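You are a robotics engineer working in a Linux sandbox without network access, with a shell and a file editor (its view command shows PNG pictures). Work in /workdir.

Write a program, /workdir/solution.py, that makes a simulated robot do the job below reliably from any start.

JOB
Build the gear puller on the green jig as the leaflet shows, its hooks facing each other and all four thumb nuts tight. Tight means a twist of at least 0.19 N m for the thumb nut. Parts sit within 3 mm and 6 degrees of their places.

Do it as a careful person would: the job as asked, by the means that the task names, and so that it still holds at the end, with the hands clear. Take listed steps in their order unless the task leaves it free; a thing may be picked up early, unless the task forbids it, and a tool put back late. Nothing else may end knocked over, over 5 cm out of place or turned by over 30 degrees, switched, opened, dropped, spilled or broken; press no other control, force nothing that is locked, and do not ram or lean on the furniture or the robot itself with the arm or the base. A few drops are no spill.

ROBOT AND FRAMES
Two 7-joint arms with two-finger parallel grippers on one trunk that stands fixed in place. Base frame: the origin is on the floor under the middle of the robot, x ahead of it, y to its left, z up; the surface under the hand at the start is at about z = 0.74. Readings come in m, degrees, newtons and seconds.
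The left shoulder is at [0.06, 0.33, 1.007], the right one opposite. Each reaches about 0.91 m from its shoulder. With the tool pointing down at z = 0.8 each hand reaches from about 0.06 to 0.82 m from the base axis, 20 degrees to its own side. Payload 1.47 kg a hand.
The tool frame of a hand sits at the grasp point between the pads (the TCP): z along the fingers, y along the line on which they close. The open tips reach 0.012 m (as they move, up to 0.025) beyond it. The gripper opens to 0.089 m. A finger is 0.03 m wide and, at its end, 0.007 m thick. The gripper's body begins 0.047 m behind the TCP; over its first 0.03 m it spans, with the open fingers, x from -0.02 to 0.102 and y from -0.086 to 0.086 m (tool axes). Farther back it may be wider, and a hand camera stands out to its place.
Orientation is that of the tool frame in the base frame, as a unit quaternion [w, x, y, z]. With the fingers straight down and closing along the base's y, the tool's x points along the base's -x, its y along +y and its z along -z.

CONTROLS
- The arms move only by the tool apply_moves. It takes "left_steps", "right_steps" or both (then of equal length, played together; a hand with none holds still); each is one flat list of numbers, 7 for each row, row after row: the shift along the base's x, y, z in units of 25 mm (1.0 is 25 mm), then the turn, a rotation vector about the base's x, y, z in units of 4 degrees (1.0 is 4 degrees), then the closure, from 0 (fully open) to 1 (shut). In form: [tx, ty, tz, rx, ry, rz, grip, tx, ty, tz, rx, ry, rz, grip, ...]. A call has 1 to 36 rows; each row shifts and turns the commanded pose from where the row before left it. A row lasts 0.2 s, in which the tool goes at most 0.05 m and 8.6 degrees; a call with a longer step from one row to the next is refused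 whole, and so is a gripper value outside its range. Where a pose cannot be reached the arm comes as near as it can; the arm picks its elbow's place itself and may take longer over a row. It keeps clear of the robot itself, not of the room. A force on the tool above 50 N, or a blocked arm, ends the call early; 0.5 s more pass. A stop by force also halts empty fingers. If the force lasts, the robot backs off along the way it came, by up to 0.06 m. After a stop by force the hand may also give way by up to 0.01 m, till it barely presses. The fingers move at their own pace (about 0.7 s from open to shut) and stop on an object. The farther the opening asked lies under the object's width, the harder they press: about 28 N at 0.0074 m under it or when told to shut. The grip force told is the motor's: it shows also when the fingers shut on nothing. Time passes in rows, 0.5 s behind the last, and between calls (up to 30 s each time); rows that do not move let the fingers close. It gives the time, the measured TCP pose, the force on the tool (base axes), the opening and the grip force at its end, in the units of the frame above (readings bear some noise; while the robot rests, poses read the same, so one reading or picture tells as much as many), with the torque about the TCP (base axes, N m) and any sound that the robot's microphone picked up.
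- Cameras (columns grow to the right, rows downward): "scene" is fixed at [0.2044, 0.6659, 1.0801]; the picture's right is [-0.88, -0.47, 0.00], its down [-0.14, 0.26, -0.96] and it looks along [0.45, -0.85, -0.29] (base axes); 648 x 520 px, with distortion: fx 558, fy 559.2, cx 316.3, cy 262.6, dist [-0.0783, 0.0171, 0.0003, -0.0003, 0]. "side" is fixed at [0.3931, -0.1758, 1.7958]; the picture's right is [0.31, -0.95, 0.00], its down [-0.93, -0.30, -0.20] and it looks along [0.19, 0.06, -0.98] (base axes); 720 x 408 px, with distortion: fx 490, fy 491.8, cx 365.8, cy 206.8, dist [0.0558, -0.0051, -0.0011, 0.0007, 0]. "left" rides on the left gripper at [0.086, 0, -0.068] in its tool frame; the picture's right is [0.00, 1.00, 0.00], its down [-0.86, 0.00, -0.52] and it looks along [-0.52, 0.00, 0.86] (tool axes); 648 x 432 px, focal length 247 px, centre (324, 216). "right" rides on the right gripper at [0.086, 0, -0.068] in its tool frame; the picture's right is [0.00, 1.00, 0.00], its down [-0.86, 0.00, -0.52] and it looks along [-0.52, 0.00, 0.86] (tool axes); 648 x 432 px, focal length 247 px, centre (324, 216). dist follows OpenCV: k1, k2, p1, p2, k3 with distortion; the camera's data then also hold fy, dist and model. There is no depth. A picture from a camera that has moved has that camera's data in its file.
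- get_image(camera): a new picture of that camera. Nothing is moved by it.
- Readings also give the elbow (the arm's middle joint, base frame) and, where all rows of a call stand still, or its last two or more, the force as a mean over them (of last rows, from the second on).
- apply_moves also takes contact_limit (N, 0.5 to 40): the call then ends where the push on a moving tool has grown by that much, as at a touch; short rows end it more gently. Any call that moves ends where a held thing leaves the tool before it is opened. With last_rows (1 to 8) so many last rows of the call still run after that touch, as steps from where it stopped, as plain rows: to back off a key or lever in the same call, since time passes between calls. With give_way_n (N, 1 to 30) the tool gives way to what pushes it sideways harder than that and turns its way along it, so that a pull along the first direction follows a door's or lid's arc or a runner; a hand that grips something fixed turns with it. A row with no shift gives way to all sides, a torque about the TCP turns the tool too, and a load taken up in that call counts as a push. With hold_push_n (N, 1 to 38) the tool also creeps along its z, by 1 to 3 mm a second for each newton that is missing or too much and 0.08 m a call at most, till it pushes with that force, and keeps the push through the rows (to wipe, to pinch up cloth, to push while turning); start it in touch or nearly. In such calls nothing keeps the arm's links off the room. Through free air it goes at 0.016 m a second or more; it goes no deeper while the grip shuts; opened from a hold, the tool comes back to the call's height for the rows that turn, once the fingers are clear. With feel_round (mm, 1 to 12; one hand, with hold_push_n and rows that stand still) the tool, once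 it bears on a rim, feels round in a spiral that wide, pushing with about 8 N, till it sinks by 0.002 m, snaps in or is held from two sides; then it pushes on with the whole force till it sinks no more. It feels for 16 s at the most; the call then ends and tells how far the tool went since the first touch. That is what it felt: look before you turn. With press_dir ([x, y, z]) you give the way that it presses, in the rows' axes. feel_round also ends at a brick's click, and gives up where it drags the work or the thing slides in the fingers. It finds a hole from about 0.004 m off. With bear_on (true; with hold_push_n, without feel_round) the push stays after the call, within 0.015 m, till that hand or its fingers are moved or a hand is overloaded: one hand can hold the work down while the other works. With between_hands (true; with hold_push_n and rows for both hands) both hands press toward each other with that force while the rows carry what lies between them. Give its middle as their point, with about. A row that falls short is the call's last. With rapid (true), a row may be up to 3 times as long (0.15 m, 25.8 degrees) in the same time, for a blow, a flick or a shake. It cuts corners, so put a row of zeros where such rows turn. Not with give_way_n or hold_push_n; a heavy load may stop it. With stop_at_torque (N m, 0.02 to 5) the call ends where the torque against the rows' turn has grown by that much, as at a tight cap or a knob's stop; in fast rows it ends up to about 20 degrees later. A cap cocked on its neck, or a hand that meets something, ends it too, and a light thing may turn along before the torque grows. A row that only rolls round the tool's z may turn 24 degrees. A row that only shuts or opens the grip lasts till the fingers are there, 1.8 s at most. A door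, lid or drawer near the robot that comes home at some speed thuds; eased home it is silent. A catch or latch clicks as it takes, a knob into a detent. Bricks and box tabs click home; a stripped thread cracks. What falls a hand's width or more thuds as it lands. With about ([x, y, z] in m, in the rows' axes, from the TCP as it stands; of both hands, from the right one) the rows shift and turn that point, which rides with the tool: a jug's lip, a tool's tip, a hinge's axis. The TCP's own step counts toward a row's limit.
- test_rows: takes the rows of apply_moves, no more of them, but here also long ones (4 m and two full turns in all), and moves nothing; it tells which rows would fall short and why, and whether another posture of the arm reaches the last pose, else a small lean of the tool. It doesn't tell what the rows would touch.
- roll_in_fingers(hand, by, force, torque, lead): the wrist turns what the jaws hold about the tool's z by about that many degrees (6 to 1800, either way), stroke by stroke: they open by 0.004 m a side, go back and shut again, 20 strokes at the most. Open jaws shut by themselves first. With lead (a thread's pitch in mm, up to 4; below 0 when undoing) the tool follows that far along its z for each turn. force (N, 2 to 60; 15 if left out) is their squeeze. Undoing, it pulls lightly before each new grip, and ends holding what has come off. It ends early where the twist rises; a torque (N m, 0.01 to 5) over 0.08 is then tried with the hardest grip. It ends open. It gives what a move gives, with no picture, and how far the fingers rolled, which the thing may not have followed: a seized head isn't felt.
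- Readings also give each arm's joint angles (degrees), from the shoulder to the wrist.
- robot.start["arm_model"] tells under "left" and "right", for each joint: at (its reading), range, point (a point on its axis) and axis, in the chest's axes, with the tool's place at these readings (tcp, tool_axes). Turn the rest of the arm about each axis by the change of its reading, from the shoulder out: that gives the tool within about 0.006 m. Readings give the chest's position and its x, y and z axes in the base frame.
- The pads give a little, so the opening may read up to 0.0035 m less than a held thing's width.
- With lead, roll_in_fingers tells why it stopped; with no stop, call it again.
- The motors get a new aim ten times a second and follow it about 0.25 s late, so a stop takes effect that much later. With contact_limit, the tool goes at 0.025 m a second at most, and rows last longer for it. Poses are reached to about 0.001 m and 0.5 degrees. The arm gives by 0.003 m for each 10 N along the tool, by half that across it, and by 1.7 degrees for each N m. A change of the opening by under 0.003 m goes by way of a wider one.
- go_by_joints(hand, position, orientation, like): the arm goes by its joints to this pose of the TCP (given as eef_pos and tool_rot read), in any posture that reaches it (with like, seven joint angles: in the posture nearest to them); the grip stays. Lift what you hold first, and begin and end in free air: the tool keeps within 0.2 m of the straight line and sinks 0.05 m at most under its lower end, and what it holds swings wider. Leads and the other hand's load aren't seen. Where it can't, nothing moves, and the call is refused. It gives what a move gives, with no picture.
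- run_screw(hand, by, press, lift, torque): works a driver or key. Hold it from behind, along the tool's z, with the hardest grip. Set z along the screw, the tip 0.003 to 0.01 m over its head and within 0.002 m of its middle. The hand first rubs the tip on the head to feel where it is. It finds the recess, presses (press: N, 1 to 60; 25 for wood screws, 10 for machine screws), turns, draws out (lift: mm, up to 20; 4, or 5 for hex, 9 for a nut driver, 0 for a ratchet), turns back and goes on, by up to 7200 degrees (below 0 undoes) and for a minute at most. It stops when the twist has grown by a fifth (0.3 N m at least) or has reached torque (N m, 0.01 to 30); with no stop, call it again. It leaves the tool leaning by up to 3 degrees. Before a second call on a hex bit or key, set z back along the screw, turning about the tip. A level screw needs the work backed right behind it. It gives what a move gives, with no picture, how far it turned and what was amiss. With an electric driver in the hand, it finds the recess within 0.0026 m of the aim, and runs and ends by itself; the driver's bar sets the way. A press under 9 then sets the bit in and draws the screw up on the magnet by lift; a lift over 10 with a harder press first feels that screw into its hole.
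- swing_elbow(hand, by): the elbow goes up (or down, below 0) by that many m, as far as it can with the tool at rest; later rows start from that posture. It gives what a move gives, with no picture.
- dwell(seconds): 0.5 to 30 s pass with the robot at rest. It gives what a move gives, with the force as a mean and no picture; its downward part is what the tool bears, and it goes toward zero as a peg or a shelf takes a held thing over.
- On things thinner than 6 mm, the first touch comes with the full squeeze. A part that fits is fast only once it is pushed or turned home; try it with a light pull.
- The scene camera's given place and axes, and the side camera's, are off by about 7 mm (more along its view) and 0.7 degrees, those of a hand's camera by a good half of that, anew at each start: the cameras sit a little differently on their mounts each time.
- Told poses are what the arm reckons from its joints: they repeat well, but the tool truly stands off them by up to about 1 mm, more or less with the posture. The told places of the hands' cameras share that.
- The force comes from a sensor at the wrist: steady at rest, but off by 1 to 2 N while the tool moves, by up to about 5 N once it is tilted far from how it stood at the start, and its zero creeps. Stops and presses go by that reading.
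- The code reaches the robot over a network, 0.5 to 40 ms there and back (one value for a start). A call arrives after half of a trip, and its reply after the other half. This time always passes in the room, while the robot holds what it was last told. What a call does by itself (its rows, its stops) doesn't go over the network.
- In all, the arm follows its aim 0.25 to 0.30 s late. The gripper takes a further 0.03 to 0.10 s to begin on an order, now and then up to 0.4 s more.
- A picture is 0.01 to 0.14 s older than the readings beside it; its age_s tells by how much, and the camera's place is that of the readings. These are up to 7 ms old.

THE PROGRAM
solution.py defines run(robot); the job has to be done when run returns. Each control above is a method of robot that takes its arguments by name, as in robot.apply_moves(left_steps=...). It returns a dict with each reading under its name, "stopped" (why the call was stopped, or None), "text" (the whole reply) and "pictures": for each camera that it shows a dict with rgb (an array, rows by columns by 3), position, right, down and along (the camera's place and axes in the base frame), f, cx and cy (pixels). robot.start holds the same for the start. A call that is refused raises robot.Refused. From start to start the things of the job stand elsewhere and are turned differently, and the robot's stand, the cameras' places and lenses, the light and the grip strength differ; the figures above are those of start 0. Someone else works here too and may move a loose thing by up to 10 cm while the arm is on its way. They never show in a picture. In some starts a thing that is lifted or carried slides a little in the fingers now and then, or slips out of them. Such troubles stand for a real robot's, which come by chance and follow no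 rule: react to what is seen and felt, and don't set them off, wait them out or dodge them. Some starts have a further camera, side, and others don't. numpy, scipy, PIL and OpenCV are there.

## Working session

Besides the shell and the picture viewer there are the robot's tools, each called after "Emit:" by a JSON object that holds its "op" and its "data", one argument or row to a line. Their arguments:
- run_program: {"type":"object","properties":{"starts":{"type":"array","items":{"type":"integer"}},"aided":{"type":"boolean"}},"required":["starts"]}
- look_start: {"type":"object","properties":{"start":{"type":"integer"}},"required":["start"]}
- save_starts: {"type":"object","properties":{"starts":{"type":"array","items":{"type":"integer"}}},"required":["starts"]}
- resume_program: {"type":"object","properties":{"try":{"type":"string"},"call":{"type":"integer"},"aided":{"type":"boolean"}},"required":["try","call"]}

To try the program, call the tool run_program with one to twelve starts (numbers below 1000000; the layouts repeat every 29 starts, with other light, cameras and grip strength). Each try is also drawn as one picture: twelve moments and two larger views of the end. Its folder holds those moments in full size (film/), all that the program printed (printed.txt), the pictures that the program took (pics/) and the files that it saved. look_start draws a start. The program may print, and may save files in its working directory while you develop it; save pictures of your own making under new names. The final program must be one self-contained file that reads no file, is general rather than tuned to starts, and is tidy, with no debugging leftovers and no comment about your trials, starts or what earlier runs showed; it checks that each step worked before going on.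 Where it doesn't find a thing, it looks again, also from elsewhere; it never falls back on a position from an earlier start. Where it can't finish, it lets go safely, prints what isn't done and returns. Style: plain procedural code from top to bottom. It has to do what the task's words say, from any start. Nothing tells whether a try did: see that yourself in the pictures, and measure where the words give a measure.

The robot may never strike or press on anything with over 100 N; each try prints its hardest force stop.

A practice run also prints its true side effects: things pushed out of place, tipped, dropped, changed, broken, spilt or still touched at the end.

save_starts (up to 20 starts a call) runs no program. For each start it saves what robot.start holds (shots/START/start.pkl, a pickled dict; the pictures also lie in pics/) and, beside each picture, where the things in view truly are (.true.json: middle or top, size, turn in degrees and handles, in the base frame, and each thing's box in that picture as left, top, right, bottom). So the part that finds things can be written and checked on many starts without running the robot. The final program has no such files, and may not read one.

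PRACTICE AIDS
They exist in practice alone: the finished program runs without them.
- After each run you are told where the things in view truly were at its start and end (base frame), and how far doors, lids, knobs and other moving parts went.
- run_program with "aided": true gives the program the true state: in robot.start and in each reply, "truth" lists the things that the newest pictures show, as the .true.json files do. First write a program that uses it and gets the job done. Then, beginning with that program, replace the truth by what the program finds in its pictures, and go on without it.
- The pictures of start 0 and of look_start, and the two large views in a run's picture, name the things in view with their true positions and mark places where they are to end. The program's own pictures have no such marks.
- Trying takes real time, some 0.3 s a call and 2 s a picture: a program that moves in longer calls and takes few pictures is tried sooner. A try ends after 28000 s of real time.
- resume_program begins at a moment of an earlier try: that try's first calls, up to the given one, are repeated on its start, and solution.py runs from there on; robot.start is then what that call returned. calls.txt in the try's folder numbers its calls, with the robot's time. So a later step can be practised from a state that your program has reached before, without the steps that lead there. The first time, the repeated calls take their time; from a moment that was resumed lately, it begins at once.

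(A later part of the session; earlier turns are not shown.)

```bash
cd /workdir && cat src/e_arm.py src/f_plan.py
```

```text
# ---------------------------------------------------------------- moving the arms

HANDS = ("right", "left")
SIDE, OTHER_HAND = {"left": 1, "right": -1}, {"left": "right", "right": "left"}
SHOULDER = {"left": np.array([0.06, 0.33, 1.007]), "right": np.array([0.06, -0.33, 1.007])}
UPPER_ARM, FOREARM, HAND_LENGTH, WRIST_OFFSET = 0.2977, 0.3512, 0.247, 0.076
BODY_POINTS = np.array(list(product((-45, 115), (-45, 45), (-48, -100)))) * MM


def pointing(side, tilt=0.0, lean=0.0):
    """A tool that points down, its camera towards the azimuth side, its fingers tilted that way and leaning across."""
    return pose(turn=(0, 0, side)) @ pose(turn=(0, -tilt, 0)) @ pose(turn=(180 + lean, 0, 0))


def reach(hand, tools):
    """For tool poses: the arm's length that is to spare (m) and the roll of the wrist (degrees)."""
    way, x, z = tools[..., :3, 3] - SHOULDER[hand], tools[..., :3, 0], tools[..., :3, 2]
    out = unit(way - (way * z).sum(axis=-1, keepdims=True) * z)
    spare = UPPER_ARM + FOREARM - np.linalg.norm(way - HAND_LENGTH * z - WRIST_OFFSET * out, axis=-1)
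    return spare, np.degrees(np.arctan2((np.cross(out, x) * z).sum(axis=-1), (out * x).sum(axis=-1)))


def posture(hand, tool):
    """The joint angles that reach a pose with the elbow up and the hand in the plane of the arm."""
    way, z = tool[:3, 3] - SHOULDER[hand], tool[:3, 2]
    out = unit(way - (way @ z) * z)
    normal, wrist = np.cross(out, z), way - HAND_LENGTH * z - WRIST_OFFSET * out
    span = min(length(wrist), UPPER_ARM + FOREARM - 1e-6)
    rise = np.degrees(np.arccos((UPPER_ARM ** 2 + span ** 2 - FOREARM ** 2) / (2 * UPPER_ARM * span))) + 10.16
    fall = np.degrees(np.arccos((FOREARM ** 2 + span ** 2 - UPPER_ARM ** 2) / (2 * FOREARM * span))) + 12.75
    upper, fore = (apply(pose(turn=-angle * normal), unit(wrist)) for angle in (rise, -fall))
    axes = Rotation.from_matrix(np.column_stack([np.cross(normal, upper), normal, upper]))
    first, second, third = axes.as_euler("ZYZ", degrees=True)
    if abs(third) > 90:
        first, second, third = wrapped(first + 180), -second, wrapped(third + 180)
    bend = np.degrees(np.arctan2(np.cross(fore, z) @ normal, fore @ z))
    sign = -SIDE[hand]
    return np.array([sign * first, second, sign * third, rise + fall, 0, bend, sign * reach(hand, tool)[1]])


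def tool_of(job, hand):
    w, x, y, z = job["reading"][hand + "_tool_rot"]
    return pose(job["reading"][hand + "_eef_pos"], Rotation.from_quat([x, y, z, w]).as_rotvec(degrees=True))


def opening_of(job, hand):
    return job["reading"][hand + "_opening"]


def send(job, hand, poses, **options):
    """Leads the arm's aim through the poses, one to a row. Gives why the arm stopped early, or None."""
    for first in range(0, len(poses), 36):
        steps = []
        for target in poses[first:first + 36]:
            aim, job["aim"][hand] = job["aim"][hand], target
            steps += [*(target - aim)[:3, 3] / 0.025, *turn_between(aim, target) / 4, job["grip"][hand]]
        job["reading"] = job["robot"].apply_moves(**{hand + "_steps": np.round(steps, 6).tolist()}, **options)
        log_reply(job, hand, "rows %d %s" % (len(steps) // 7, options or ""))  #DBG
        stopped = job["reading"]["stopped"] or ("out of reach" if "out of reach" in job["reading"]["text"] else None)
        if stopped:
            job["aim"][hand] = tool_of(job, hand)
            return stopped
    return None


def way_between(hand, start, end, step):
    """Poses on the straight line to the end, turning the way that keeps the wrist within its range."""
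    def split(tool):
        swing = Rotation.align_vectors([tool[:3, 2]], [-UP])[0].as_rotvec(degrees=True)
        side = azimuth(pose(turn=-swing)[:3, :3] @ tool[:3, 0])
        return np.r_[tool[:3, 3], swing, wrapped(side - azimuth(tool[:3, 3] - SHOULDER[hand]))]

    def poses_at(shares):
        return [pose(row[:3], row[3:6]) @ pointing(row[6] + azimuth(row[:3] - SHOULDER[hand]))
                for row in first + np.outer(shares, last - first)]

    first, last, shares = split(start), split(end), np.linspace(0, 1, 25)
    poses = poses_at(shares)
    rows = np.cumsum([0] + [max(length((b - a)[:3, 3]) / step, length(turn_between(a, b)) / 7.5) for a, b in zip(poses, poses[1:])])
    return poses_at(np.interp(np.linspace(0, rows[-1], int(rows[-1]) + 2)[1:], rows, shares))


def glide(job, hand, *targets, step=0.03):
    """Moves through free air. What the tool misses its target by is partly made up for in the next move."""
    poses = [job["aim"][hand]]
    for target in targets:
        poses += way_between(hand, poses[-1], target, step)
    stopped = send(job, hand, poses[1:])
    aim, tool = job["aim"][hand], tool_of(job, hand)
    miss, turn = (tool - aim)[:3, 3], turn_between(aim, tool)
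    log(job, "   . miss", hand[0], miss / MM, turn, "spare", reach(hand, aim)[0] / MM)  #DBG
    share = 1.0 if length(miss) > 2 * MM or length(turn) > 1.5 else 0.25
    job["aim"][hand] = shifted(pose(aim[:3, 3], turn * share) @ pose(-aim[:3, 3]) @ aim, miss * share)
    return stopped


def move(job, hand, *targets, step=0.03):
    """Moves through the targets; stuck on the way, the arm goes up and over by its joints. Gives whether it got there."""
    stopped = glide(job, hand, *targets, step=step)
    if stopped and "left the tool" not in stopped:
        log(job, "STUCK", stopped, job["reading"]["text"][-300:].replace("\n", " "))  #DBG
        glide(job, hand, risen(hand, job["aim"][hand], 0.05), drawn_in(job, hand, job["aim"][hand], 0.93))
        straighten_arm(job, hand, drawn_in(job, hand, targets[-1], 0.93))
        stopped = glide(job, hand, risen(hand, targets[-1], 0.04), targets[-1])
    return not stopped


def lower(job, hand, target, step, limit):
    """Goes straight down to the target, or until the tool meets something. Gives how high above it the tool ends."""
    height = (job["aim"][hand] - target)[2, 3]
    if length(turn_between(job["aim"][hand], target)) > 3 or length((job["aim"][hand] - target)[:2, 3]) > 0.005:
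        glide(job, hand, raised(target, height))
    poses = [raised(target, rise) for rise in np.linspace(height, 0, int(abs(height) / step) + 2)[1:]]
    if send(job, hand, poses, contact_limit=limit):
        job["aim"][hand] = raised(target, (tool_of(job, hand) - target)[2, 3])
    return (tool_of(job, hand) - target)[2, 3]


def risen(hand, tool, by):
    """The tool straight above its place: by so much, or as far as the arm reaches."""
    while by > 0 and reach(hand, raised(tool, by))[0] < 0.002:
        by -= 0.002
    return raised(tool, max(by, 0.0))


def lift(job, hand, by):
    glide(job, hand, risen(hand, job["aim"][hand], by), step=0.012)


def set_opening(job, hand, opening):
    job["grip"][hand] = float(np.clip(1 - opening / WIDE_OPEN, 0, 1))


def work_fingers(job, hand, opening):
    set_opening(job, hand, opening)
    send(job, hand, [job["aim"][hand]])


def straighten_arm(job, hand, tool):
    """Goes to a pose in free air by the joints, into the plain posture, if the arm can."""
    x, y, z, w = Rotation.from_matrix(tool[:3, :3]).as_quat().tolist()
    try:
        job["reading"] = job["robot"].go_by_joints(hand=hand, position=tool[:3, 3].tolist(), orientation=[w, x, y, z],
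                                                   like=posture(hand, tool).tolist())
        job["aim"][hand] = tool_of(job, hand) if job["reading"]["stopped"] else tool
        log_reply(job, hand, "joints")  #DBG
    except job["robot"].Refused:
        log(job, "REFUSED joints", show(tool))  #DBG
        glide(job, hand, tool)


def parking(hand):
    return shifted(pointing(30 * SIDE[hand]), (0.36, 0.50 * SIDE[hand], 1.05))


def is_parked(job, hand):
    return length((job["aim"][hand] - parking(hand))[:3, 3]) < 0.02


def drawn_in(job, hand, tool, height):
    """The tool at this height or above, drawn towards its shoulder until it is in easy reach and clear of the leaflet."""
    tool = raised(tool, max(0.0, height - tool[2, 3]))
    back = unit((SHOULDER[hand] - tool[:3, 3]) * [1, 1, 0]) * 0.005
    for _ in range(80):
        ahead, _, up = apply(inverse(job["leaflet"]) @ tool, BODY_POINTS).T
        if reach(hand, tool)[0] > 0.004 and (ahead < up / LEAFLET_SLOPE - 0.025).all():
            break
        tool = shifted(tool, back)
    return tool


def crossing(job, hand, target, height):
    """The poses by which the tool goes up, over everything on the table, and to above the target."""
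    start = job["aim"][hand]
    if length((target - start)[:2, 3]) < 0.012 and length(turn_between(start, target)) < 12:
        return []
    ends = [risen(hand, tool, min(height - tool[2, 3], 0.06)) for tool in (start, target)]
    return [ends[0], drawn_in(job, hand, start, height), drawn_in(job, hand, target, height), ends[1]]


def park(job, hand):
    return is_parked(job, hand) or move(job, hand, *crossing(job, hand, parking(hand), 0.95)[:2], parking(hand), step=0.045)


def travel(job, hand, target):
    """Takes the empty hand to a pose, with the other hand out of the way. Gives whether it got there."""
    way = crossing(job, hand, target, 0.89)
    if not park(job, OTHER_HAND[hand]) or (way and not move(job, hand, *way[:3], step=0.045)):
        return False
    if way and np.abs(job["reading"][hand + "_joint angles"] - posture(hand, way[2])).max() > 15:
        straighten_arm(job, hand, way[2])
    return move(job, hand, *way[3:], target)


def take_picture(job, hand):
    shot = job["robot"].get_image(camera=hand)
    job["truth"] = shot.get("truth")  #DBG
    shot = shot["pictures"][hand]
    picture = {"rgb": shot["rgb"], "smooth": cv2.GaussianBlur(shot["rgb"].astype(np.float32), (0, 0), 0.6),
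               "f": shot["f"], "centre": np.array([shot["cx"], shot["cy"]]) - 0.5,
               "tool": tool_of(job, hand), "opening": opening_of(job, hand), "leaflet": job["leaflet"]}
    set_mount(picture, job["mount"][hand])
    log_picture(job, hand, picture)  #DBG
    return picture


# ---------------------------------------------------------------- choosing grasps

MAP_CORNER, MAP_SIZE = np.array([0.1, -0.75]), (1000, 1500)
MARGINS = (1, 2, 4)
SYMMETRY = {"bolt": 60, "nut": 15, "strap": 180}


def everything(job):
    return [job["jig"]] + job["fixtures"] + job["seated"] + job["loose"]


def box_points(x, y, z, spacing):
    """Points over the faces of a box that is given by its three ranges in mm."""
    axes = [np.linspace(low, high, int(np.ceil(abs(high - low) / spacing)) + 1) for low, high in (x, y, z)]
    points = np.stack(np.meshgrid(*axes), axis=-1).reshape(-1, 3)
    return points[(points == [x[0], y[0], z[0]]).any(axis=1) | (points == [x[1], y[1], z[1]]).any(axis=1)] * MM


@lru_cache(None)
def gripper_points(opening, width):
    """Points over a gripper that stands at this opening, with its tips as far out as they come on a part of this width."""
    pad, tip = opening / 2 / MM, tip_reach(width) / MM
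    finger = np.vstack([box_points((-15.5, 15.5), (pad, pad + 7), (tip - 36, tip), 7),
                        box_points((-8, 8), (pad + 8, pad + 14.5), (tip - 36, tip - 14), 9),
                        box_points((-17, 17), (pad, pad + 34), (-50, tip - 44), 18)])
    return np.vstack([finger, finger * [1, -1, 1], box_points((-42, 112), (-45, 45), (-100, -48), 30)])


def relief(job):
    """Maps in mm cells of how high things stand, grown sideways by each of the margins."""
    heights = np.full(MAP_SIZE, TABLE - MM, np.float32)
    tops = [apply(thing["pose"], piece) for thing in everything(job) for piece in SHAPES[thing["kind"]]["pieces"]]
    for rise in np.arange(0, 0.3, 0.005):
        band = oblong(rise / LEAFLET_SLOPE - 0.009, 0.16, -LEAFLET_WIDTH / 2 - 0.007, LEAFLET_WIDTH / 2 + 0.007)
        tops.append(apply(job["leaflet"], at_height(band, rise + 0.005)))
    for top in sorted(tops, key=lambda corners: corners[:, 2].max()):
        cells = ((top[:, :2] - MAP_CORNER) / MM * 16)[:, ::-1].astype(np.int32)
        cv2.fillConvexPoly(heights, cv2.convexHull(cells), float(top[:, 2].max()), shift=4)
    return [cv2.dilate(heights, cv2.getStructuringElement(cv2.MORPH_ELLIPSE, (2 * m + 1, 2 * m + 1))) for m in MARGINS]


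def crowding(maps, tool, points):
    """The cost of how near the points of a tool come to things: 0 with room to spare, infinite in collision."""
    points = apply(tool, points)
    cells = tuple(np.clip(((points[:, :2] - MAP_CORNER) / MM).round().astype(int), 0, np.array(MAP_SIZE) - 1).T)
    for heights, cost in zip(maps[::-1], (0, 4, 14)):
        if (points[:, 2] > heights[cells]).all():
            return cost
    return np.inf


def grasps_at(use, site, sides, width, touch, lows, tilts, slides=(0,), leans=(0,), cost=0.0):
    """Grasps round a site of a part (all in mm and degrees, in the part's frame).

    Their use is to "seat" the part, to "turn" it over, or only to "move" it to a better place. The pads should
    cover the patch touch = (half its length, lowest z, highest z). A low is the height of the lowest fingertip;
    a slide moves the fingers towards the camera's side.
    """
    half, bottom, top = touch
    patch = np.array([[x, 0, z] for x in np.linspace(-half, half, 7) for z in np.linspace(bottom, top, 7)])
    tip, grasps = tip_reach(width * MM) / MM, []
    corners = prism(oblong(-15.5, 15.5, -width / 2 - 7, width / 2 + 7), tip, tip)
    for low, tilt, slide, lean in product(lows, tilts, slides, leans):
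        tool = shifted(pointing(0, tilt, lean), (slide, 0, (bottom + top) / 2))
        tool = shifted(tool, tool[:3, 2] * (low - apply(tool, corners)[:, 2].min()) / tool[2, 2])
        x, _, z = apply(inverse(tool), patch).T
        covered = ((np.abs(x) < 15) & (z < tip - 0.3) & (z > tip - 36)).mean()
        if covered > 0.12:
            tool[:3, 3] *= MM
            price = cost + 0.25 * abs(tilt) + 2.0 * abs(lean) + 0.4 * abs(slide) + 15 * (1 - covered)
            grasps += [{"tool": flat(site[0] * MM, site[1] * MM, 0, side) @ tool, "width": width * MM, "cost": price,
                        "low": low * MM, "side": side, "use": "move" if lean else use} for side in sides]
    return grasps


ALL_ROUND, LENGTHWISE, CROSSWISE = range(0, 360, 15), (0, 180), (90, 270)
LEANS = (0, 4, -4, 8, -8, 16, -16, 24, -24)
LEG_GRASPS = [grasp for use, x, width, cost in (("seat", -41, 15, 0), ("seat", -34, 15.5, 2), ("turn", -24, 16, 8),
                                                ("seat", -52, 14, 4), ("move", -63, 13, 12)) for side in LENGTHWISE
              for grasp in grasps_at(use, (x, 0), [side], width, (14, 1, 15), (2, 12.6), range(0, 43, 6), (0,), LEANS, cost + side / 60)]
EDGEWISE_LEG_GRASPS = [grasp for use, x in (("turn", -24), ("move", -41), ("move", -60))
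                       for grasp in grasps_at(use, (x, 0), LENGTHWISE, 16, (14, 3, 16), (2,), range(0, 43, 6), (0,), LEANS[:5])]
GRASPS = {
    "bolt": grasps_at("seat", (0, 0), ALL_ROUND, 8, (0, 24, 37), (21,), (0, 6, 12), (0, 5, -5))
    + grasps_at("seat", (0, 0), ALL_ROUND, 8, (0, 22, 37), (16,), range(18, 43, 6), (0, 5, -5))
    + grasps_at("move", (0, 0), ALL_ROUND, 8, (0, 22, 37), (16,), (48, 54), (0, -6)),
    "nut": grasps_at("seat", (0, 0), ALL_ROUND, 23.5, (0, 4.5, 14.5), (3.5,), (0,))
    + grasps_at("seat", (0, 0), ALL_ROUND, 23.5, (0, 4.5, 14.5), (2.5,), (12,), cost=45)
    + grasps_at("move", (0, 0), ALL_ROUND, 23.5, (0, 4.5, 14.5), (1.5,), range(0, 49, 6), (0, 5, 9, -5, -9)),
    "strap": grasps_at("seat", (0, 0), LENGTHWISE, 20, (14, 0.7, 3.3), (0.2,), (0, 2, 4))
    + [grasp for x in (10, -10, 20, -20, 30, -30)
       for grasp in grasps_at("move", (x, 0), LENGTHWISE, 20, (14, 0.7, 3.3), (0.2,), (0, 3), cost=abs(x) / 3)]
    + grasps_at("move", (0, 0), CROSSWISE, 75, (4, -2, 6), (-4, -8, -12), range(0, 49, 6), (0, 6), cost=10)
    + grasps_at("move", (0, 0), CROSSWISE, 75, (4, -2, 6), (0.2,), range(0, 37, 6), (0, 6, 11), cost=25)
    + [grasp for x in (0, 18, -18)
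       for grasp in grasps_at("move", (x, 0), LENGTHWISE, 20, (14, 0.7, 3.3), (0.2,), (8, 14, 20, 26), (0, 6), cost=50)],
    "yoke": grasps_at("seat", (0, 0), LENGTHWISE, 84, (3, 1, 15), (1.5,), range(0, 43, 6), (0, 6))
    + [grasp for x, side in product((31, -31), LENGTHWISE)
       for grasp in grasps_at("move", (x, 0), [side], 11, (14, 7, 9), (1.5,), range(0, 37, 6), (0,), LEANS[:7], 10)]
    + [grasp for y, side in ((-23, 90), (-28, 90), (23, 270), (28, 270))
       for grasp in grasps_at("move", (0, y), [side], 22.5, (14, 1, 15), (2,), range(0, 49, 6), (0,), LEANS[:5], abs(y) - 15)],
    "left leg": LEG_GRASPS,
    "right leg": LEG_GRASPS,
    "hook-up leg": EDGEWISE_LEG_GRASPS,
    "hook-down leg": EDGEWISE_LEG_GRASPS,
    "lying bolt": grasps_at("turn", (6, 0), [0], 8, (10, 4.5, 5.5), (1,), [-32], [-9.5])
    + grasps_at("move", (4, 0), LENGTHWISE, 8, (12, 4.5, 5.5), (1,), range(0, 43, 6), (0,), LEANS[:7])
    + grasps_at("move", (0, 0), CROSSWISE, 39.3, (3, 3, 7), (1,), range(0, 31, 6), (0, 6, 11, -6, -11), cost=15),
    "lying nut": grasps_at("turn", (0, 0), [0], 23.5, (5, 11, 12), (1,), [-32], [2])
    + grasps_at("move", (0, 0), LENGTHWISE, 23.5, (5, 11, 12), (2, 5), range(0, 43, 6), (0,), LEANS + (32, -32)),
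    "upturned nut": grasps_at("turn", (0, 0), ALL_ROUND, 16.1, (0, 12, 15), (11.8,), [0])
    + grasps_at("move", (0, 0), ALL_ROUND, 23.5, (0, 0.5, 10.5), (1.5,), range(0, 43, 6), (0, 5, -5)),
}

# Grasps for tight places, in which only a corner of each pad gets hold of a part: its sites, sides, width, patch and lows.
PINCHES = {
    "strap": [([(x, 0) for x in (0, 10, -10, 20, -20)], (0, 180), 20, (4, 0.7, 3.3), (0.2, -3)),
              ([(27.5, 0), (-27.5, 0)], ALL_ROUND, 20, (0, 0.7, 3.3), (0.2, -3)),
              ([(0, 0)], (80, 90, 100, 260, 270, 280), 75, (0, 0.7, 3.3), (0.2, -3))],
    "nut": [([(0, 0)], ALL_ROUND, 23.5, (0, 4.5, 14.5), (3, 7, 10.5))],
    "upturned nut": [([(0, 0)], ALL_ROUND, 23.5, (0, 0.5, 10.5), (2, 7)), ([(0, 0)], ALL_ROUND, 16.1, (0, 12, 15), (11.8,))],
    "lying nut": [([(0, 0)], (0, 180), 23.5, (4, 10, 13), (3, 8)), ([(-2, 0)], (75, 90, 105, 255, 270, 285), 15, (3, 6, 17), (4, 12))],
}
for kind, pinches in PINCHES.items():
    GRASPS[kind] += [grasp for sites, *rest in pinches for site in sites
                     for grasp in grasps_at("move", site, *rest, (-15, 0, 15, 30, 45), (0, 7, -7, 13, -13), (0, 6, -6), 70)]
TAKING_OVER = {"leg": grasps_at("move", (-62, 0), LENGTHWISE, 14, (14, 1, 15), (-2,), [0]),
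               "nut": grasps_at("move", (0, 0), LENGTHWISE, 23.5, (0, 4.5, 14.5), (6.5,), [0])}
MEETING_PLACE = (0.45, 0, 0.92)


def tool_cost(maps, hand, tool, points):
    """The cost of working at this tool pose, from the arm's reach and the room round the fingers."""
    spare, roll = reach(hand, np.array([tool, raised(tool, 0.055)]))
    wrist = apply(tool, (0, 0, -HAND_LENGTH))
    across = -SIDE[hand] * azimuth(wrist - SHOULDER[hand])
    if spare.min() < 0.002 or spare.max() > 0.36 or np.abs(roll).max() > 162 or wrist[0] < 0.22 or across > 56:
        return np.inf
    return crowding(maps, tool, points) + max(0.0, 0.012 - spare.min()) * 300 + abs(roll[0]) / 90 + max(0.0, across - 42) * 1.5


def best_gap(maps, hand, tool, width):
    """The cost of a tool pose with the fingers apart for a part of this width, and the opening that suits it."""
    wide, narrow = (min(width + more, WIDE_OPEN) for more in (0.012, 0.005))
    cost = tool_cost(maps, hand, tool, gripper_points(wide, width))
    if cost < 4:
        return cost, wide
    return min((cost, wide), (tool_cost(maps, hand, tool, gripper_points(narrow, width)) + 3, narrow))


def best_seating(maps, hand, kind, seat, held, width):
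    """The cheapest of the like ways to put a held part on its seat: cost, the part's pose, opening to let go."""
    ways = []
    for turn in range(0, 360, SYMMETRY.get(kind, 360)):
        place = seat @ flat(0, 0, 0, turn)
        cost, opening = best_gap(maps, hand, place @ inverse(held), width)
        ways.append((cost, turn, place, opening))
    cost, _, place, opening = min(ways, key=lambda way: way[:2])
    return cost, place, opening


def meeting(hand, held, kind):
    """The poses of the giving and the taking tool at which a part, held as this kind, can change hands. Or None."""
    centred = pose(-middle_of(kind, pose()))
    for yaw, roll, grasp in product(LENGTHWISE, (45, -45, 90, -90), TAKING_OVER[family(kind)]):
        place = flat(*MEETING_PLACE, yaw) @ pose(turn=(roll, 0, 0)) @ centred
        tools = place @ inverse(held), place @ grasp["tool"]
        if all(tool[0, 0] > 0.5 and tool[2, 2] < 0.15 and tool[1, 2] * side < -0.5 for tool, side in zip(tools, (SIDE[hand], -SIDE[hand]))):
            return tools
    return None


def grasp_prices(job, maps, kind, step):
    """The costs, by (hand, number of grasp), of the grasps that seat a part for a step, or turn it the way that is wanted."""
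    prices, wanted, seat = {}, step["kind"], job["jig"]["pose"] @ step["seat"]
    for hand, (number, grasp) in product(HANDS, enumerate(GRASPS[kind])):
        if grasp["use"] == ("seat" if kind == wanted else "turn"):
            held, cost = inverse(grasp["tool"]), 0
            if kind == wanted:
                cost = best_seating(maps, hand, kind, seat, held, grasp["width"])[0]
            elif family(kind) == "leg" and not meeting(hand, held @ LIES[kind] @ inverse(LIES[wanted]), wanted):
                cost = np.inf
            if cost < np.inf:
                prices[hand, number] = cost + grasp["cost"]
    return prices


def best_grasp(maps, part, prices):
    """The cheapest grasp on a part, given their prices. Grasps like those that have failed on it cost more."""
    best, grasps = {"cost": np.inf}, GRASPS[part["kind"]]
    for (hand, number), price in sorted(prices.items(), key=lambda item: item[1]):
        if price >= best["cost"]:
            break
        grasp = grasps[number]
        tool = part["pose"] @ grasp["tool"]
        cost, opening = best_gap(maps, hand, tool, grasp["width"])
        cost += 12 * sum(length(turn_between(tool, failed)) < 10 for failed in part.get("failed", []))
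        if price + cost < best["cost"]:
            best = {"cost": price + cost, "hand": hand, "grasp": grasp, "opening": opening, "part": part}
    return best


def plan_fetch(job, parts, step, only_move=False):
    """Which of these like parts to take for a step and how: directly if that is good, or else by way of the table."""
    maps, kind = relief(job), parts[0]["kind"]
    direct = {key: price + 3 * is_parked(job, key[0]) for key, price in grasp_prices(job, maps, kind, step).items()}
    by_table = {(hand, number): grasp["cost"] + 25 + min(direct.values(), default=0) + 3 * is_parked(job, hand)
                for hand, (number, grasp) in product(HANDS, enumerate(GRASPS[kind]))}
    plans = []
    for part in parts:
        plan = best_grasp(maps, part, by_table)
        plans.append({**plan, "direct": False, "cost": plan["cost"] + 10 * part.get("moves", 0)})
        if part["pose"][2, 3] in FLOORS and not only_move:
            plans.append({**best_grasp(maps, part, direct), "direct": True})
    return {**min(plans, key=lambda plan: plan["cost"]), "step": step}


def tool_to_leave(hold, place):
    """The tool's pose that leaves a held part at a place on the table, a little above it if the fingers reach lower."""
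    tool = place @ inverse(hold["held"])
    return raised(tool, max(0.0, TABLE + 0.2 * MM - apply(tool, gripper_points(hold["width"], hold["width"]))[:, 2].min()))


def plan_put_down(job, hold, step):
    """A free place on the table where a held part can be left and then taken well, and the opening to let go of it."""
    part, hand, jig = hold["part"], hold["hand"], job["jig"]["pose"]
    maps, corners = relief(job), SHAPES[part["kind"]]["corners"]
    prices = grasp_prices(job, maps, part["kind"], step)
    taken = np.vstack([points_of(thing) for thing in everything(job)])[:, :2]
    middle = middle_of(part["kind"], pose()) * [1, 1, 0]
    room = np.linalg.norm(corners[:, :2] - middle[:2], axis=1).max() + 0.04
    spots = [jig[:2, 3] + (x, y) for x in np.arange(-0.24, 0.05, 0.02) for y in np.arange(-0.28, 0.29, 0.02) if max(-x, abs(y)) > 0.11]
    spots.sort(key=lambda spot: max(0.0, room - np.linalg.norm(taken - spot, axis=1).min()) * 10 + length(spot - jig[:2, 3]))
    best = (np.inf, part["pose"], hold["width"] + 0.005)
    for rank, (x, y) in enumerate(spots[:200:4]):
        if best[0] < 2 * rank + min(prices.values(), default=0) + 4:
            break
        for yaw in range(0, 360, 30):
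            place = flat(x, y, TABLE, yaw) @ pose(-middle)
            cost, opening = best_gap(maps, hand, tool_to_leave(hold, place), hold["width"])
            cost += 2 * rank + length(turn_between(job["aim"][hand] @ hold["held"], place)) / 90
            if cost < best[0]:
                cost += min(best_grasp(maps, {"kind": part["kind"], "pose": place}, prices)["cost"], 200)
                best = min(best, (cost, place, opening), key=lambda item: item[0])
    return best[1:]
```

```bash
cd /workdir && cat src/g_stock.py src/h_handle.py
```

```text
# ---------------------------------------------------------------- taking stock

NEEDED = {"yoke": 1, "leg": 2, "nut": 4, "strap": 4, "bolt": 4}
LEAST_SCORE = {"yoke": 0.45, "leg": 0.45, "nut": 0.48, "strap": 0.42, "bolt": 0.4}
FIRST_SPOTS = np.array([(0.42, 0.33), (0.58, 0.33), (0.74, 0.33), (0.74, 0.11), (0.58, 0.11), (0.42, 0.11)])
OTHER_SPOTS = np.array([(0.35, 0.22), (0.5, 0.4), (0.66, 0.4), (0.84, 0.38), (0.84, 0.2), (0.66, 0.22), (0.5, 0.22),
                        (0.35, 0.04), (0.5, 0.04), (0.66, 0.04), (0.8, 0.04)])
NEAR_SPOTS = [[(-0.07, 0), (0.03, 0.06), (0.03, -0.06)], [(-0.12, 0.07), (-0.12, -0.07), (-0.02, 0), (0.1, 0)]]


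def look_over(job, hand, spots, height):
    """Pictures of each of the spots from above, with the fingers wide open."""
    pictures = []
    for x, y in spots:
        eye = np.clip(x, 0.42, 0.74)
        tool = pointing(0, 28 + np.degrees(np.arctan2(x - eye, height - TABLE)))
        set_opening(job, hand, WIDE_OPEN)
        travel(job, hand, drawn_in(job, hand, shifted(tool, (eye, y, height) - apply(tool, MOUNT[:3, 3])), 0))
        pictures.append(take_picture(job, hand))
    return pictures


def look_near(job, place, spots):
    return look_over(job, "left" if place[1] > 0 else "right", place + np.array(spots), 0.97)


def look_all_over(job, spots, height):
    return [picture for hand in HANDS for picture in look_over(job, hand, spots * [1, SIDE[hand]], height)]


def survey(job):
    """Looks over the whole table with both hands, and learns how their cameras sit."""
    pictures = []
    for hand in HANDS:
        straighten_arm(job, hand, parking(hand))
    for hand in HANDS:
        own = look_over(job, hand, FIRST_SPOTS * [1, SIDE[hand]], 1.02)
        job["mount"][hand], found = camera_mount(own)
        log(job, "mount", hand, found, (inverse(MOUNT) @ job["mount"][hand])[:3, 3] / MM)  #DBG
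        for picture in own:
            set_mount(picture, job["mount"][hand])
        pictures += own
    return pictures


def place_of(thing):
    return middle_of(thing["kind"], thing["pose"])


def points_of(thing):
    return apply(thing["pose"], SHAPES[thing["kind"]]["points"][::3])


def depths(points, things):
    """How deep each point lies in the table or in one of the things; below 0, how far outside it is."""
    solids = [solid @ inverse(thing["pose"]) for thing in things for solid in SHAPES[thing["kind"]]["solids"]]
    return np.max([TABLE - points[:, 2]] + [-(points @ solid[:, :3].T + solid[:, 3]).max(axis=1) for solid in solids], axis=0)


def coincides(thing, others):
    """Whether much of a thing's upper half lies in or on the others."""
    points = points_of(thing)
    return (depths(points[points[:, 2] >= np.median(points[:, 2])], others) > -1.5 * MM).mean() > 0.3


def is_double(thing, other):
    """Whether a thing is only a like one that is known, taken to be at another height."""
    gaps = cdist(points_of(thing)[:, :2], points_of(other)[:, :2]).min(axis=1)
    return (family(thing["kind"]) == family(other["kind"]) and (gaps < 3.5 * MM).mean() > 0.75
            and abs(place_of(thing) - place_of(other))[2] < 0.016)


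def lacking(job, kind):
    return NEEDED[family(kind)] - sum(family(part["kind"]) == family(kind) for part in job["seated"] + job["loose"])


def is_plausible(job, thing):
    """Whether something that looks like a part rests on what is there, and is neither a known thing nor inside one."""
    depth = depths(points_of(thing), everything(job))
    rests = depth.max() > -5 * MM or (thing["pose"][2, 3] == RAIL_TOP and not job["fixtures"])
    pierced = family(thing["kind"]) == "bolt" and depths(points_of(job["jig"]), [thing]).max() > 2.2 * MM
    known = coincides(thing, everything(job)) or any(is_double(thing, other) for other in everything(job))
    return rests and (depth > 3 * MM).mean() < 0.15 and not pierced and not known


def add_parts(job, things, margin):
    """Adds the best of these things to the loose parts, as far as such parts are lacking and they score well by this margin."""
    def merit(thing):
        doubts = sum(other["kind"] == thing["kind"] and coincides(thing, [other]) for other in job["mistakes"])
        return thing["score"] - 0.08 * doubts - LEAST_SCORE[family(thing["kind"])]

    for thing in sorted(things, key=merit, reverse=True):
        if lacking(job, thing["kind"]) and merit(thing) > margin and is_plausible(job, thing):
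            job["loose"].append(thing)
            log(job, "found", thing["kind"], thing["score"], show(thing["pose"]))  #DBG
        elif thing["score"] > 0.42 and job["reading"]["clock"] > 80 and not coincides(thing, job["seated"] + job["loose"]):  #DBG
            log(job, "   not", thing["kind"], thing["score"], show(thing["pose"]), is_plausible(job, thing))  #DBG


def work_place(job, near=None):
    """The window of the table round the jig where its parts may be, or the part of that near a place."""
    x, y, _ = job["jig"]["pose"][:3, 3]
    low, high = np.array([0.23, y - 0.475]), np.array([x + 0.38, y + 0.47])
    if near is not None:
        low, high = np.maximum(low, np.minimum(near, high) - 0.17), np.minimum(high, np.maximum(near, low) + 0.17)
    return low[0], high[0], low[1], high[1]


def look_for(job, names, near=None):
    """Searches for the lacking parts of these names, however they lie: near a place first, then all over the table.

    Something that looks only a little like a part is taken for it when nothing better has turned up.
    """
    rounds, things = [(None, FIRST_SPOTS, 1.02, 0.03), (None, OTHER_SPOTS, 0.97, -0.03)], []
    if near is not None:
        rounds[:0] = [(near, spots, None, margin) for spots, margin in zip(NEAR_SPOTS, (0.1, 0.05))]
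    for middle, spots, height, margin in rounds:
        kinds = [kind for kind in LIES if family(kind) in names and lacking(job, kind)]
        if not kinds:
            return
        log(job, "LOOK", "ALL OVER" if middle is None else "NEAR", names, middle)  #DBG
        pictures = look_all_over(job, spots, height) if middle is None else look_near(job, middle, spots)
        for kind in kinds:
            things += search(pictures, work_place(job, middle), kind, 12, earlier=job["earlier"] if kind in FALLEN else [])
        add_parts(job, things, margin)


def note_rest(job):
    """Takes note of the straps' rest, from the straps that lie on it."""
    straps = np.array([part["pose"][:3, 3] for part in job["loose"] if part["kind"] == "strap" and part["pose"][2, 3] == RAIL_TOP])
    if len(straps) > 1:
        along = np.linalg.svd(straps - straps.mean(axis=0))[2][0]
        job["fixtures"] = [{"kind": "rest", "pose": flat(*straps.mean(axis=0)[:2], TABLE, azimuth(along))}]


def find_jig(pictures):
    jigs = [jig for jig in search(pictures, (0.3, 0.9, -0.45, 0.45), "jig", 2, JIG_TOP) if jig["score"] > 0.45]
    return max(jigs, key=lambda jig: jig["score"], default=None)


def take_stock(job):
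    """Finds the jig, the leaflet, the parts and the straps' rest. Gives whether the jig is there."""
    pictures = survey(job)
    job["jig"] = find_jig(pictures)
    if not job["jig"]:
        pictures += look_all_over(job, OTHER_SPOTS, 1.02)
        job["jig"] = find_jig(pictures)
    if not job["jig"]:
        return False
    job["leaflet"] = leaflet_foot(pictures, job["jig"]["pose"])
    log(job, "jig", job["jig"]["score"], show(job["jig"]["pose"]), "leaflet", show(job["leaflet"]))  #DBG
    for picture in pictures:
        picture["leaflet"] = job["leaflet"]
    for name, count in NEEDED.items():
        kinds, floor = [kind for kind in LIES if family(kind) == name and kind not in FALLEN], RAIL_TOP if name == "strap" else TABLE
        add_parts(job, [thing for kind in kinds for thing in search(pictures, work_place(job), kind, 3 * count + 2, floor)], 0.05)
        note_rest(job)
    look_for(job, NEEDED)
    note_rest(job)
    job["earlier"] = pictures
    return True


# ---------------------------------------------------------------- picking up, turning over and putting down


def neighbours(job, thing):
    return [(SHAPES[other["kind"]], other["pose"]) for other in everything(job)
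            if other is not thing and length(place_of(other) - place_of(thing)) < 0.15]


def forget(job, part):
    job["loose"] = [other for other in job["loose"] if other is not part]


def check_place(job, picture, part):
    """Fits a loose part anew. Gives whether it lies as was thought; if it isn't there at all, it is searched for."""
    old, others = dict(part), neighbours(job, part)
    fits = [(*fit_thing([picture], kind, old["pose"] @ flat(0, 0, 0, more), (7, 4, 2, 1.5), others), kind)
            for kind in LIES if family(kind) == family(old["kind"]) for more in LOOKS[kind].get("close", [0])]
    bonus = {kind: looks.get("favour", 0) - looks.get("handicap", 0) + 0.05 * (kind == old["kind"]) for kind, looks in LOOKS.items()}
    place, found, kind = max(fits, key=lambda item: item[1] + bonus[item[2]])
    log(job, "check", kind, found, [round(float(item[1]), 2) for item in fits], show(place), "was", old["kind"], show(old["pose"]), view=(kind, place))  #DBG
    if found < (0.27 if family(kind) == "bolt" else 0.34):
        forget(job, part)
        job["mistakes"].append(part)
        look_for(job, [family(kind)], place_of(part)[:2])
        return False
    part.update(kind=kind, pose=place)
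    return kind == old["kind"] and length(place_of(part) - place_of(old)) < 4 * MM


def is_held(job, hold):
    return job["grip"][hold["hand"]] == 1 and opening_of(job, hold["hand"]) > hold["width"] - 5 * MM


def has_slid(job, picture, hold):
    """Looks whether the held part has slid or turned between the pads, and if so takes note of its new pose."""
    pads, kind = pose((0, 0, tip_reach(hold["width"]) - 0.006)), hold["part"]["kind"]

    def fit_from(start, spread, spans):
        def moved(values):
            return pads @ pose(start[:3] + values[:3], start[3:] + values[3:]) @ inverse(pads) @ hold["held"]

        term = (picture, SHAPES[kind], lambda v: inverse(picture["mount"]) @ moved(v), [picture["fingers"]])
        values, found, _ = fit([term], spread, spans)
        return moved(values), found[0]

    _, before = fit_from(np.zeros(6), (0.3 * MM, 0.2 * MM, 0.3 * MM, 0.4, 0.4, 0.4), (2, 1.5))
    held, found = max((fit_from(np.array([0, 0, drop * MM, 0, pitch, 0]), (3 * MM, 0.4 * MM, 3 * MM, 2, 6, 2), (7, 4, 2, 1.5))
                       for drop, pitch in product((0, 6), (0, 12, -12))), key=lambda item: item[1])
    shown = visible_edges(picture, SHAPES[kind], inverse(picture["mount"]) @ held, [picture["fingers"]])
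    new, old = (to_pixels(picture, apply(inverse(picture["mount"]) @ frame, SHAPES[kind]["points"][shown])) for frame in (held, hold["held"]))
    shift = np.percentile(np.linalg.norm(new - old, axis=1), 75) if len(shown) else 0
    slid = shift > 4 and found > max(0.33, before * (2 if kind in ("bolt", "nut") else 1.35))
    log(job, "SLID" if slid else "held", kind, before, found, shift, show(held), "was", show(hold["held"]), "op", opening_of(job, hold["hand"]) / MM, view=(kind, picture["tool"] @ held))  #DBG
    if slid:
        hold["held"] = held
    return slid


def let_go(job, hand, opening, rise=0.04):
    work_fingers(job, hand, opening)
    lift(job, hand, rise)


def grip_at(job, hand, tool, grasp):
    """Lowers the open fingers to a grasp, feeling for the floor if they have to come near it, and shuts them."""
    feel_floor = 0 < grasp["low"] < MM
    if lower(job, hand, raised(tool, 0.004 * feel_floor), 0.005, 5) > 2 * MM:
        return False
    if feel_floor:
        floor = lower(job, hand, raised(tool, -0.005), 0.0007, 2) - 0.005
        log(job, "touch", floor / MM)  #DBG
        send(job, hand, [raised(tool, np.clip(floor, -0.002, 0.002) + 0.0008)])
    work_fingers(job, hand, 0)
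    return -2.5 * MM < opening_of(job, hand) - grasp["width"] < (2.5 if grasp["use"] == "seat" else 5) * MM


def way_out(job, part, tool, width):
    """The sideways steps that take a gripped part out from under whatever lies over it."""
    def is_free(shift, rises):
        return depths(np.vstack([points + shift + UP * rise * MM for rise in rises]), everything(job)).max() < 1.5 * MM

    maps, points, ways = relief(job), points_of(part), at_height(arc(0.003), 0)
    for count in range(10):
        ways = [way for way in ways if is_free(way * count, [1])
                and crowding(maps, shifted(tool, way * count + UP * MM), gripper_points(width, width)) < np.inf]
        for way in ways:
            if is_free(way * count, range(4, 30, 4)):
                return [way * (step + 1) + UP * MM for step in range(count)]
    return []


def pick(job, plan):
    """Takes a part as planned and lifts it. Gives the hold, or None if the fingers didn't get it."""
    part, hand, grasp = plan["part"], plan["hand"], plan["grasp"]
    planned, hover = part["pose"] @ grasp["tool"], max(0.04, TABLE + 0.056 - part["pose"][2, 3] - max(grasp["low"], 0))
    log(job, "PICK", part["kind"], hand, plan["direct"], plan["cost"], show(planned), plan["opening"], grasp["low"])  #DBG
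    set_opening(job, hand, max(plan["opening"], 0.06))
    if not travel(job, hand, raised(planned, hover)):
        part.setdefault("failed", []).append(planned)
        return None
    if not check_place(job, take_picture(job, hand), part):
        return None
    tool = part["pose"] @ grasp["tool"]
    if part["kind"] == "bolt":
        tool = swung(tool, part["pose"][:3, 3], turn_between(tool, planned)[2])
    work_fingers(job, hand, plan["opening"])
    if not grip_at(job, hand, tool, grasp):
        log(job, "MISSED", opening_of(job, hand))  #DBG
        let_go(job, hand, plan["opening"], hover)
        part.setdefault("failed", []).append(planned)
        return None
    forget(job, part)
    x, _, z = (inverse(tool_of(job, hand)) @ tool)[:3, 3]
    sag = 2 * length((apply(tool, (0, 0, tip_reach(grasp["width"]) - 0.008)) - place_of(part))[:2])
    log(job, "   out", len(way_out(job, part, tool, grasp["width"])))  #DBG
    send(job, hand, [shifted(job["aim"][hand], shift) for shift in way_out(job, part, tool, grasp["width"])], contact_limit=6)
    lift(job, hand, hover)
    return {"part": dict(part), "hand": hand, "width": grasp["width"], "sag": sag,
            "held": pose((x, 0, z)) @ inverse(tool) @ part["pose"]}


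def carry(job, hold, target):
    """Takes a held part over everything on the table until the tool is at the target. Gives whether it got there."""
    hand, corners = hold["hand"], SHAPES[hold["part"]["kind"]]["corners"]
    hanging = max(tool[2, 3] - apply(tool @ hold["held"], corners)[:, 2].min() for tool in (job["aim"][hand], target))
    way = crossing(job, hand, target, TABLE + 0.06 + hanging + hold["sag"])
    return is_held(job, hold) and move(job, hand, *way, target) and is_held(job, hold)


def put_down(job, hold, step):
    """Leaves a held part on the table where it is easy to take again. Gives whether it got there."""
    hand, part = hold["hand"], hold["part"]
    place, opening = plan_put_down(job, hold, step)
    tool = tool_to_leave(hold, place)
    log(job, "PUT DOWN", part["kind"], show(place), show(tool))  #DBG
    if not carry(job, hold, raised(tool, 0.03)):
        return False
    if lower(job, hand, raised(tool, 0.006), 0.004, 6) < 2 * MM and is_held(job, hold):
        lower(job, hand, raised(tool, -0.005), 0.001, 3)
    log(job, "touch", (tool_of(job, hand) - tool)[2, 3] / MM)  #DBG
    let_go(job, hand, opening)
    job["loose"].append({"kind": part["kind"], "pose": place, "moves": part.get("moves", 0) + 1})
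    return True


def hand_over(job, hold, held, wanted):
    """Turns a part over by passing it to the other hand. If that hand misses it, the hold stays as it was."""
    giver, taker, tools = hold["hand"], OTHER_HAND[hold["hand"]], meeting(hold["hand"], held, wanted)
    if not tools or not carry(job, hold, tools[0]):
        return
    back, width = pose((0, 0, -0.06)), TAKING_OVER[family(wanted)][0]["width"]
    set_opening(job, taker, width + 0.018)
    if move(job, taker, tools[1] @ back) and not glide(job, taker, tools[1], step=0.01):
        work_fingers(job, taker, 0)
        log(job, "TAKEN", opening_of(job, taker))  #DBG
        if abs(opening_of(job, taker) - width) < 4 * MM:
            hold.update(hand=taker, width=width, held=inverse(tools[1]) @ tools[0] @ held)
            hold["part"]["kind"] = wanted
    free = OTHER_HAND[hold["hand"]]
    work_fingers(job, free, width + 0.018)
    glide(job, free, job["aim"][free] @ back, step=0.015)
    park(job, free)


def turn_over(job, hold, wanted, grasp):
    """Gets a held part the right way up: a lying one just by the way it is put down, any other with both hands."""
    kind = hold["part"]["kind"]
    held = hold["held"] @ flat(0, 0, 0, grasp["side"] * (kind == "upturned nut")) @ LIES[kind] @ inverse(LIES[wanted])
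    if kind.startswith("lying"):
        hold["held"], hold["part"]["kind"] = held, wanted
    else:
        hand_over(job, hold, held, wanted)
```

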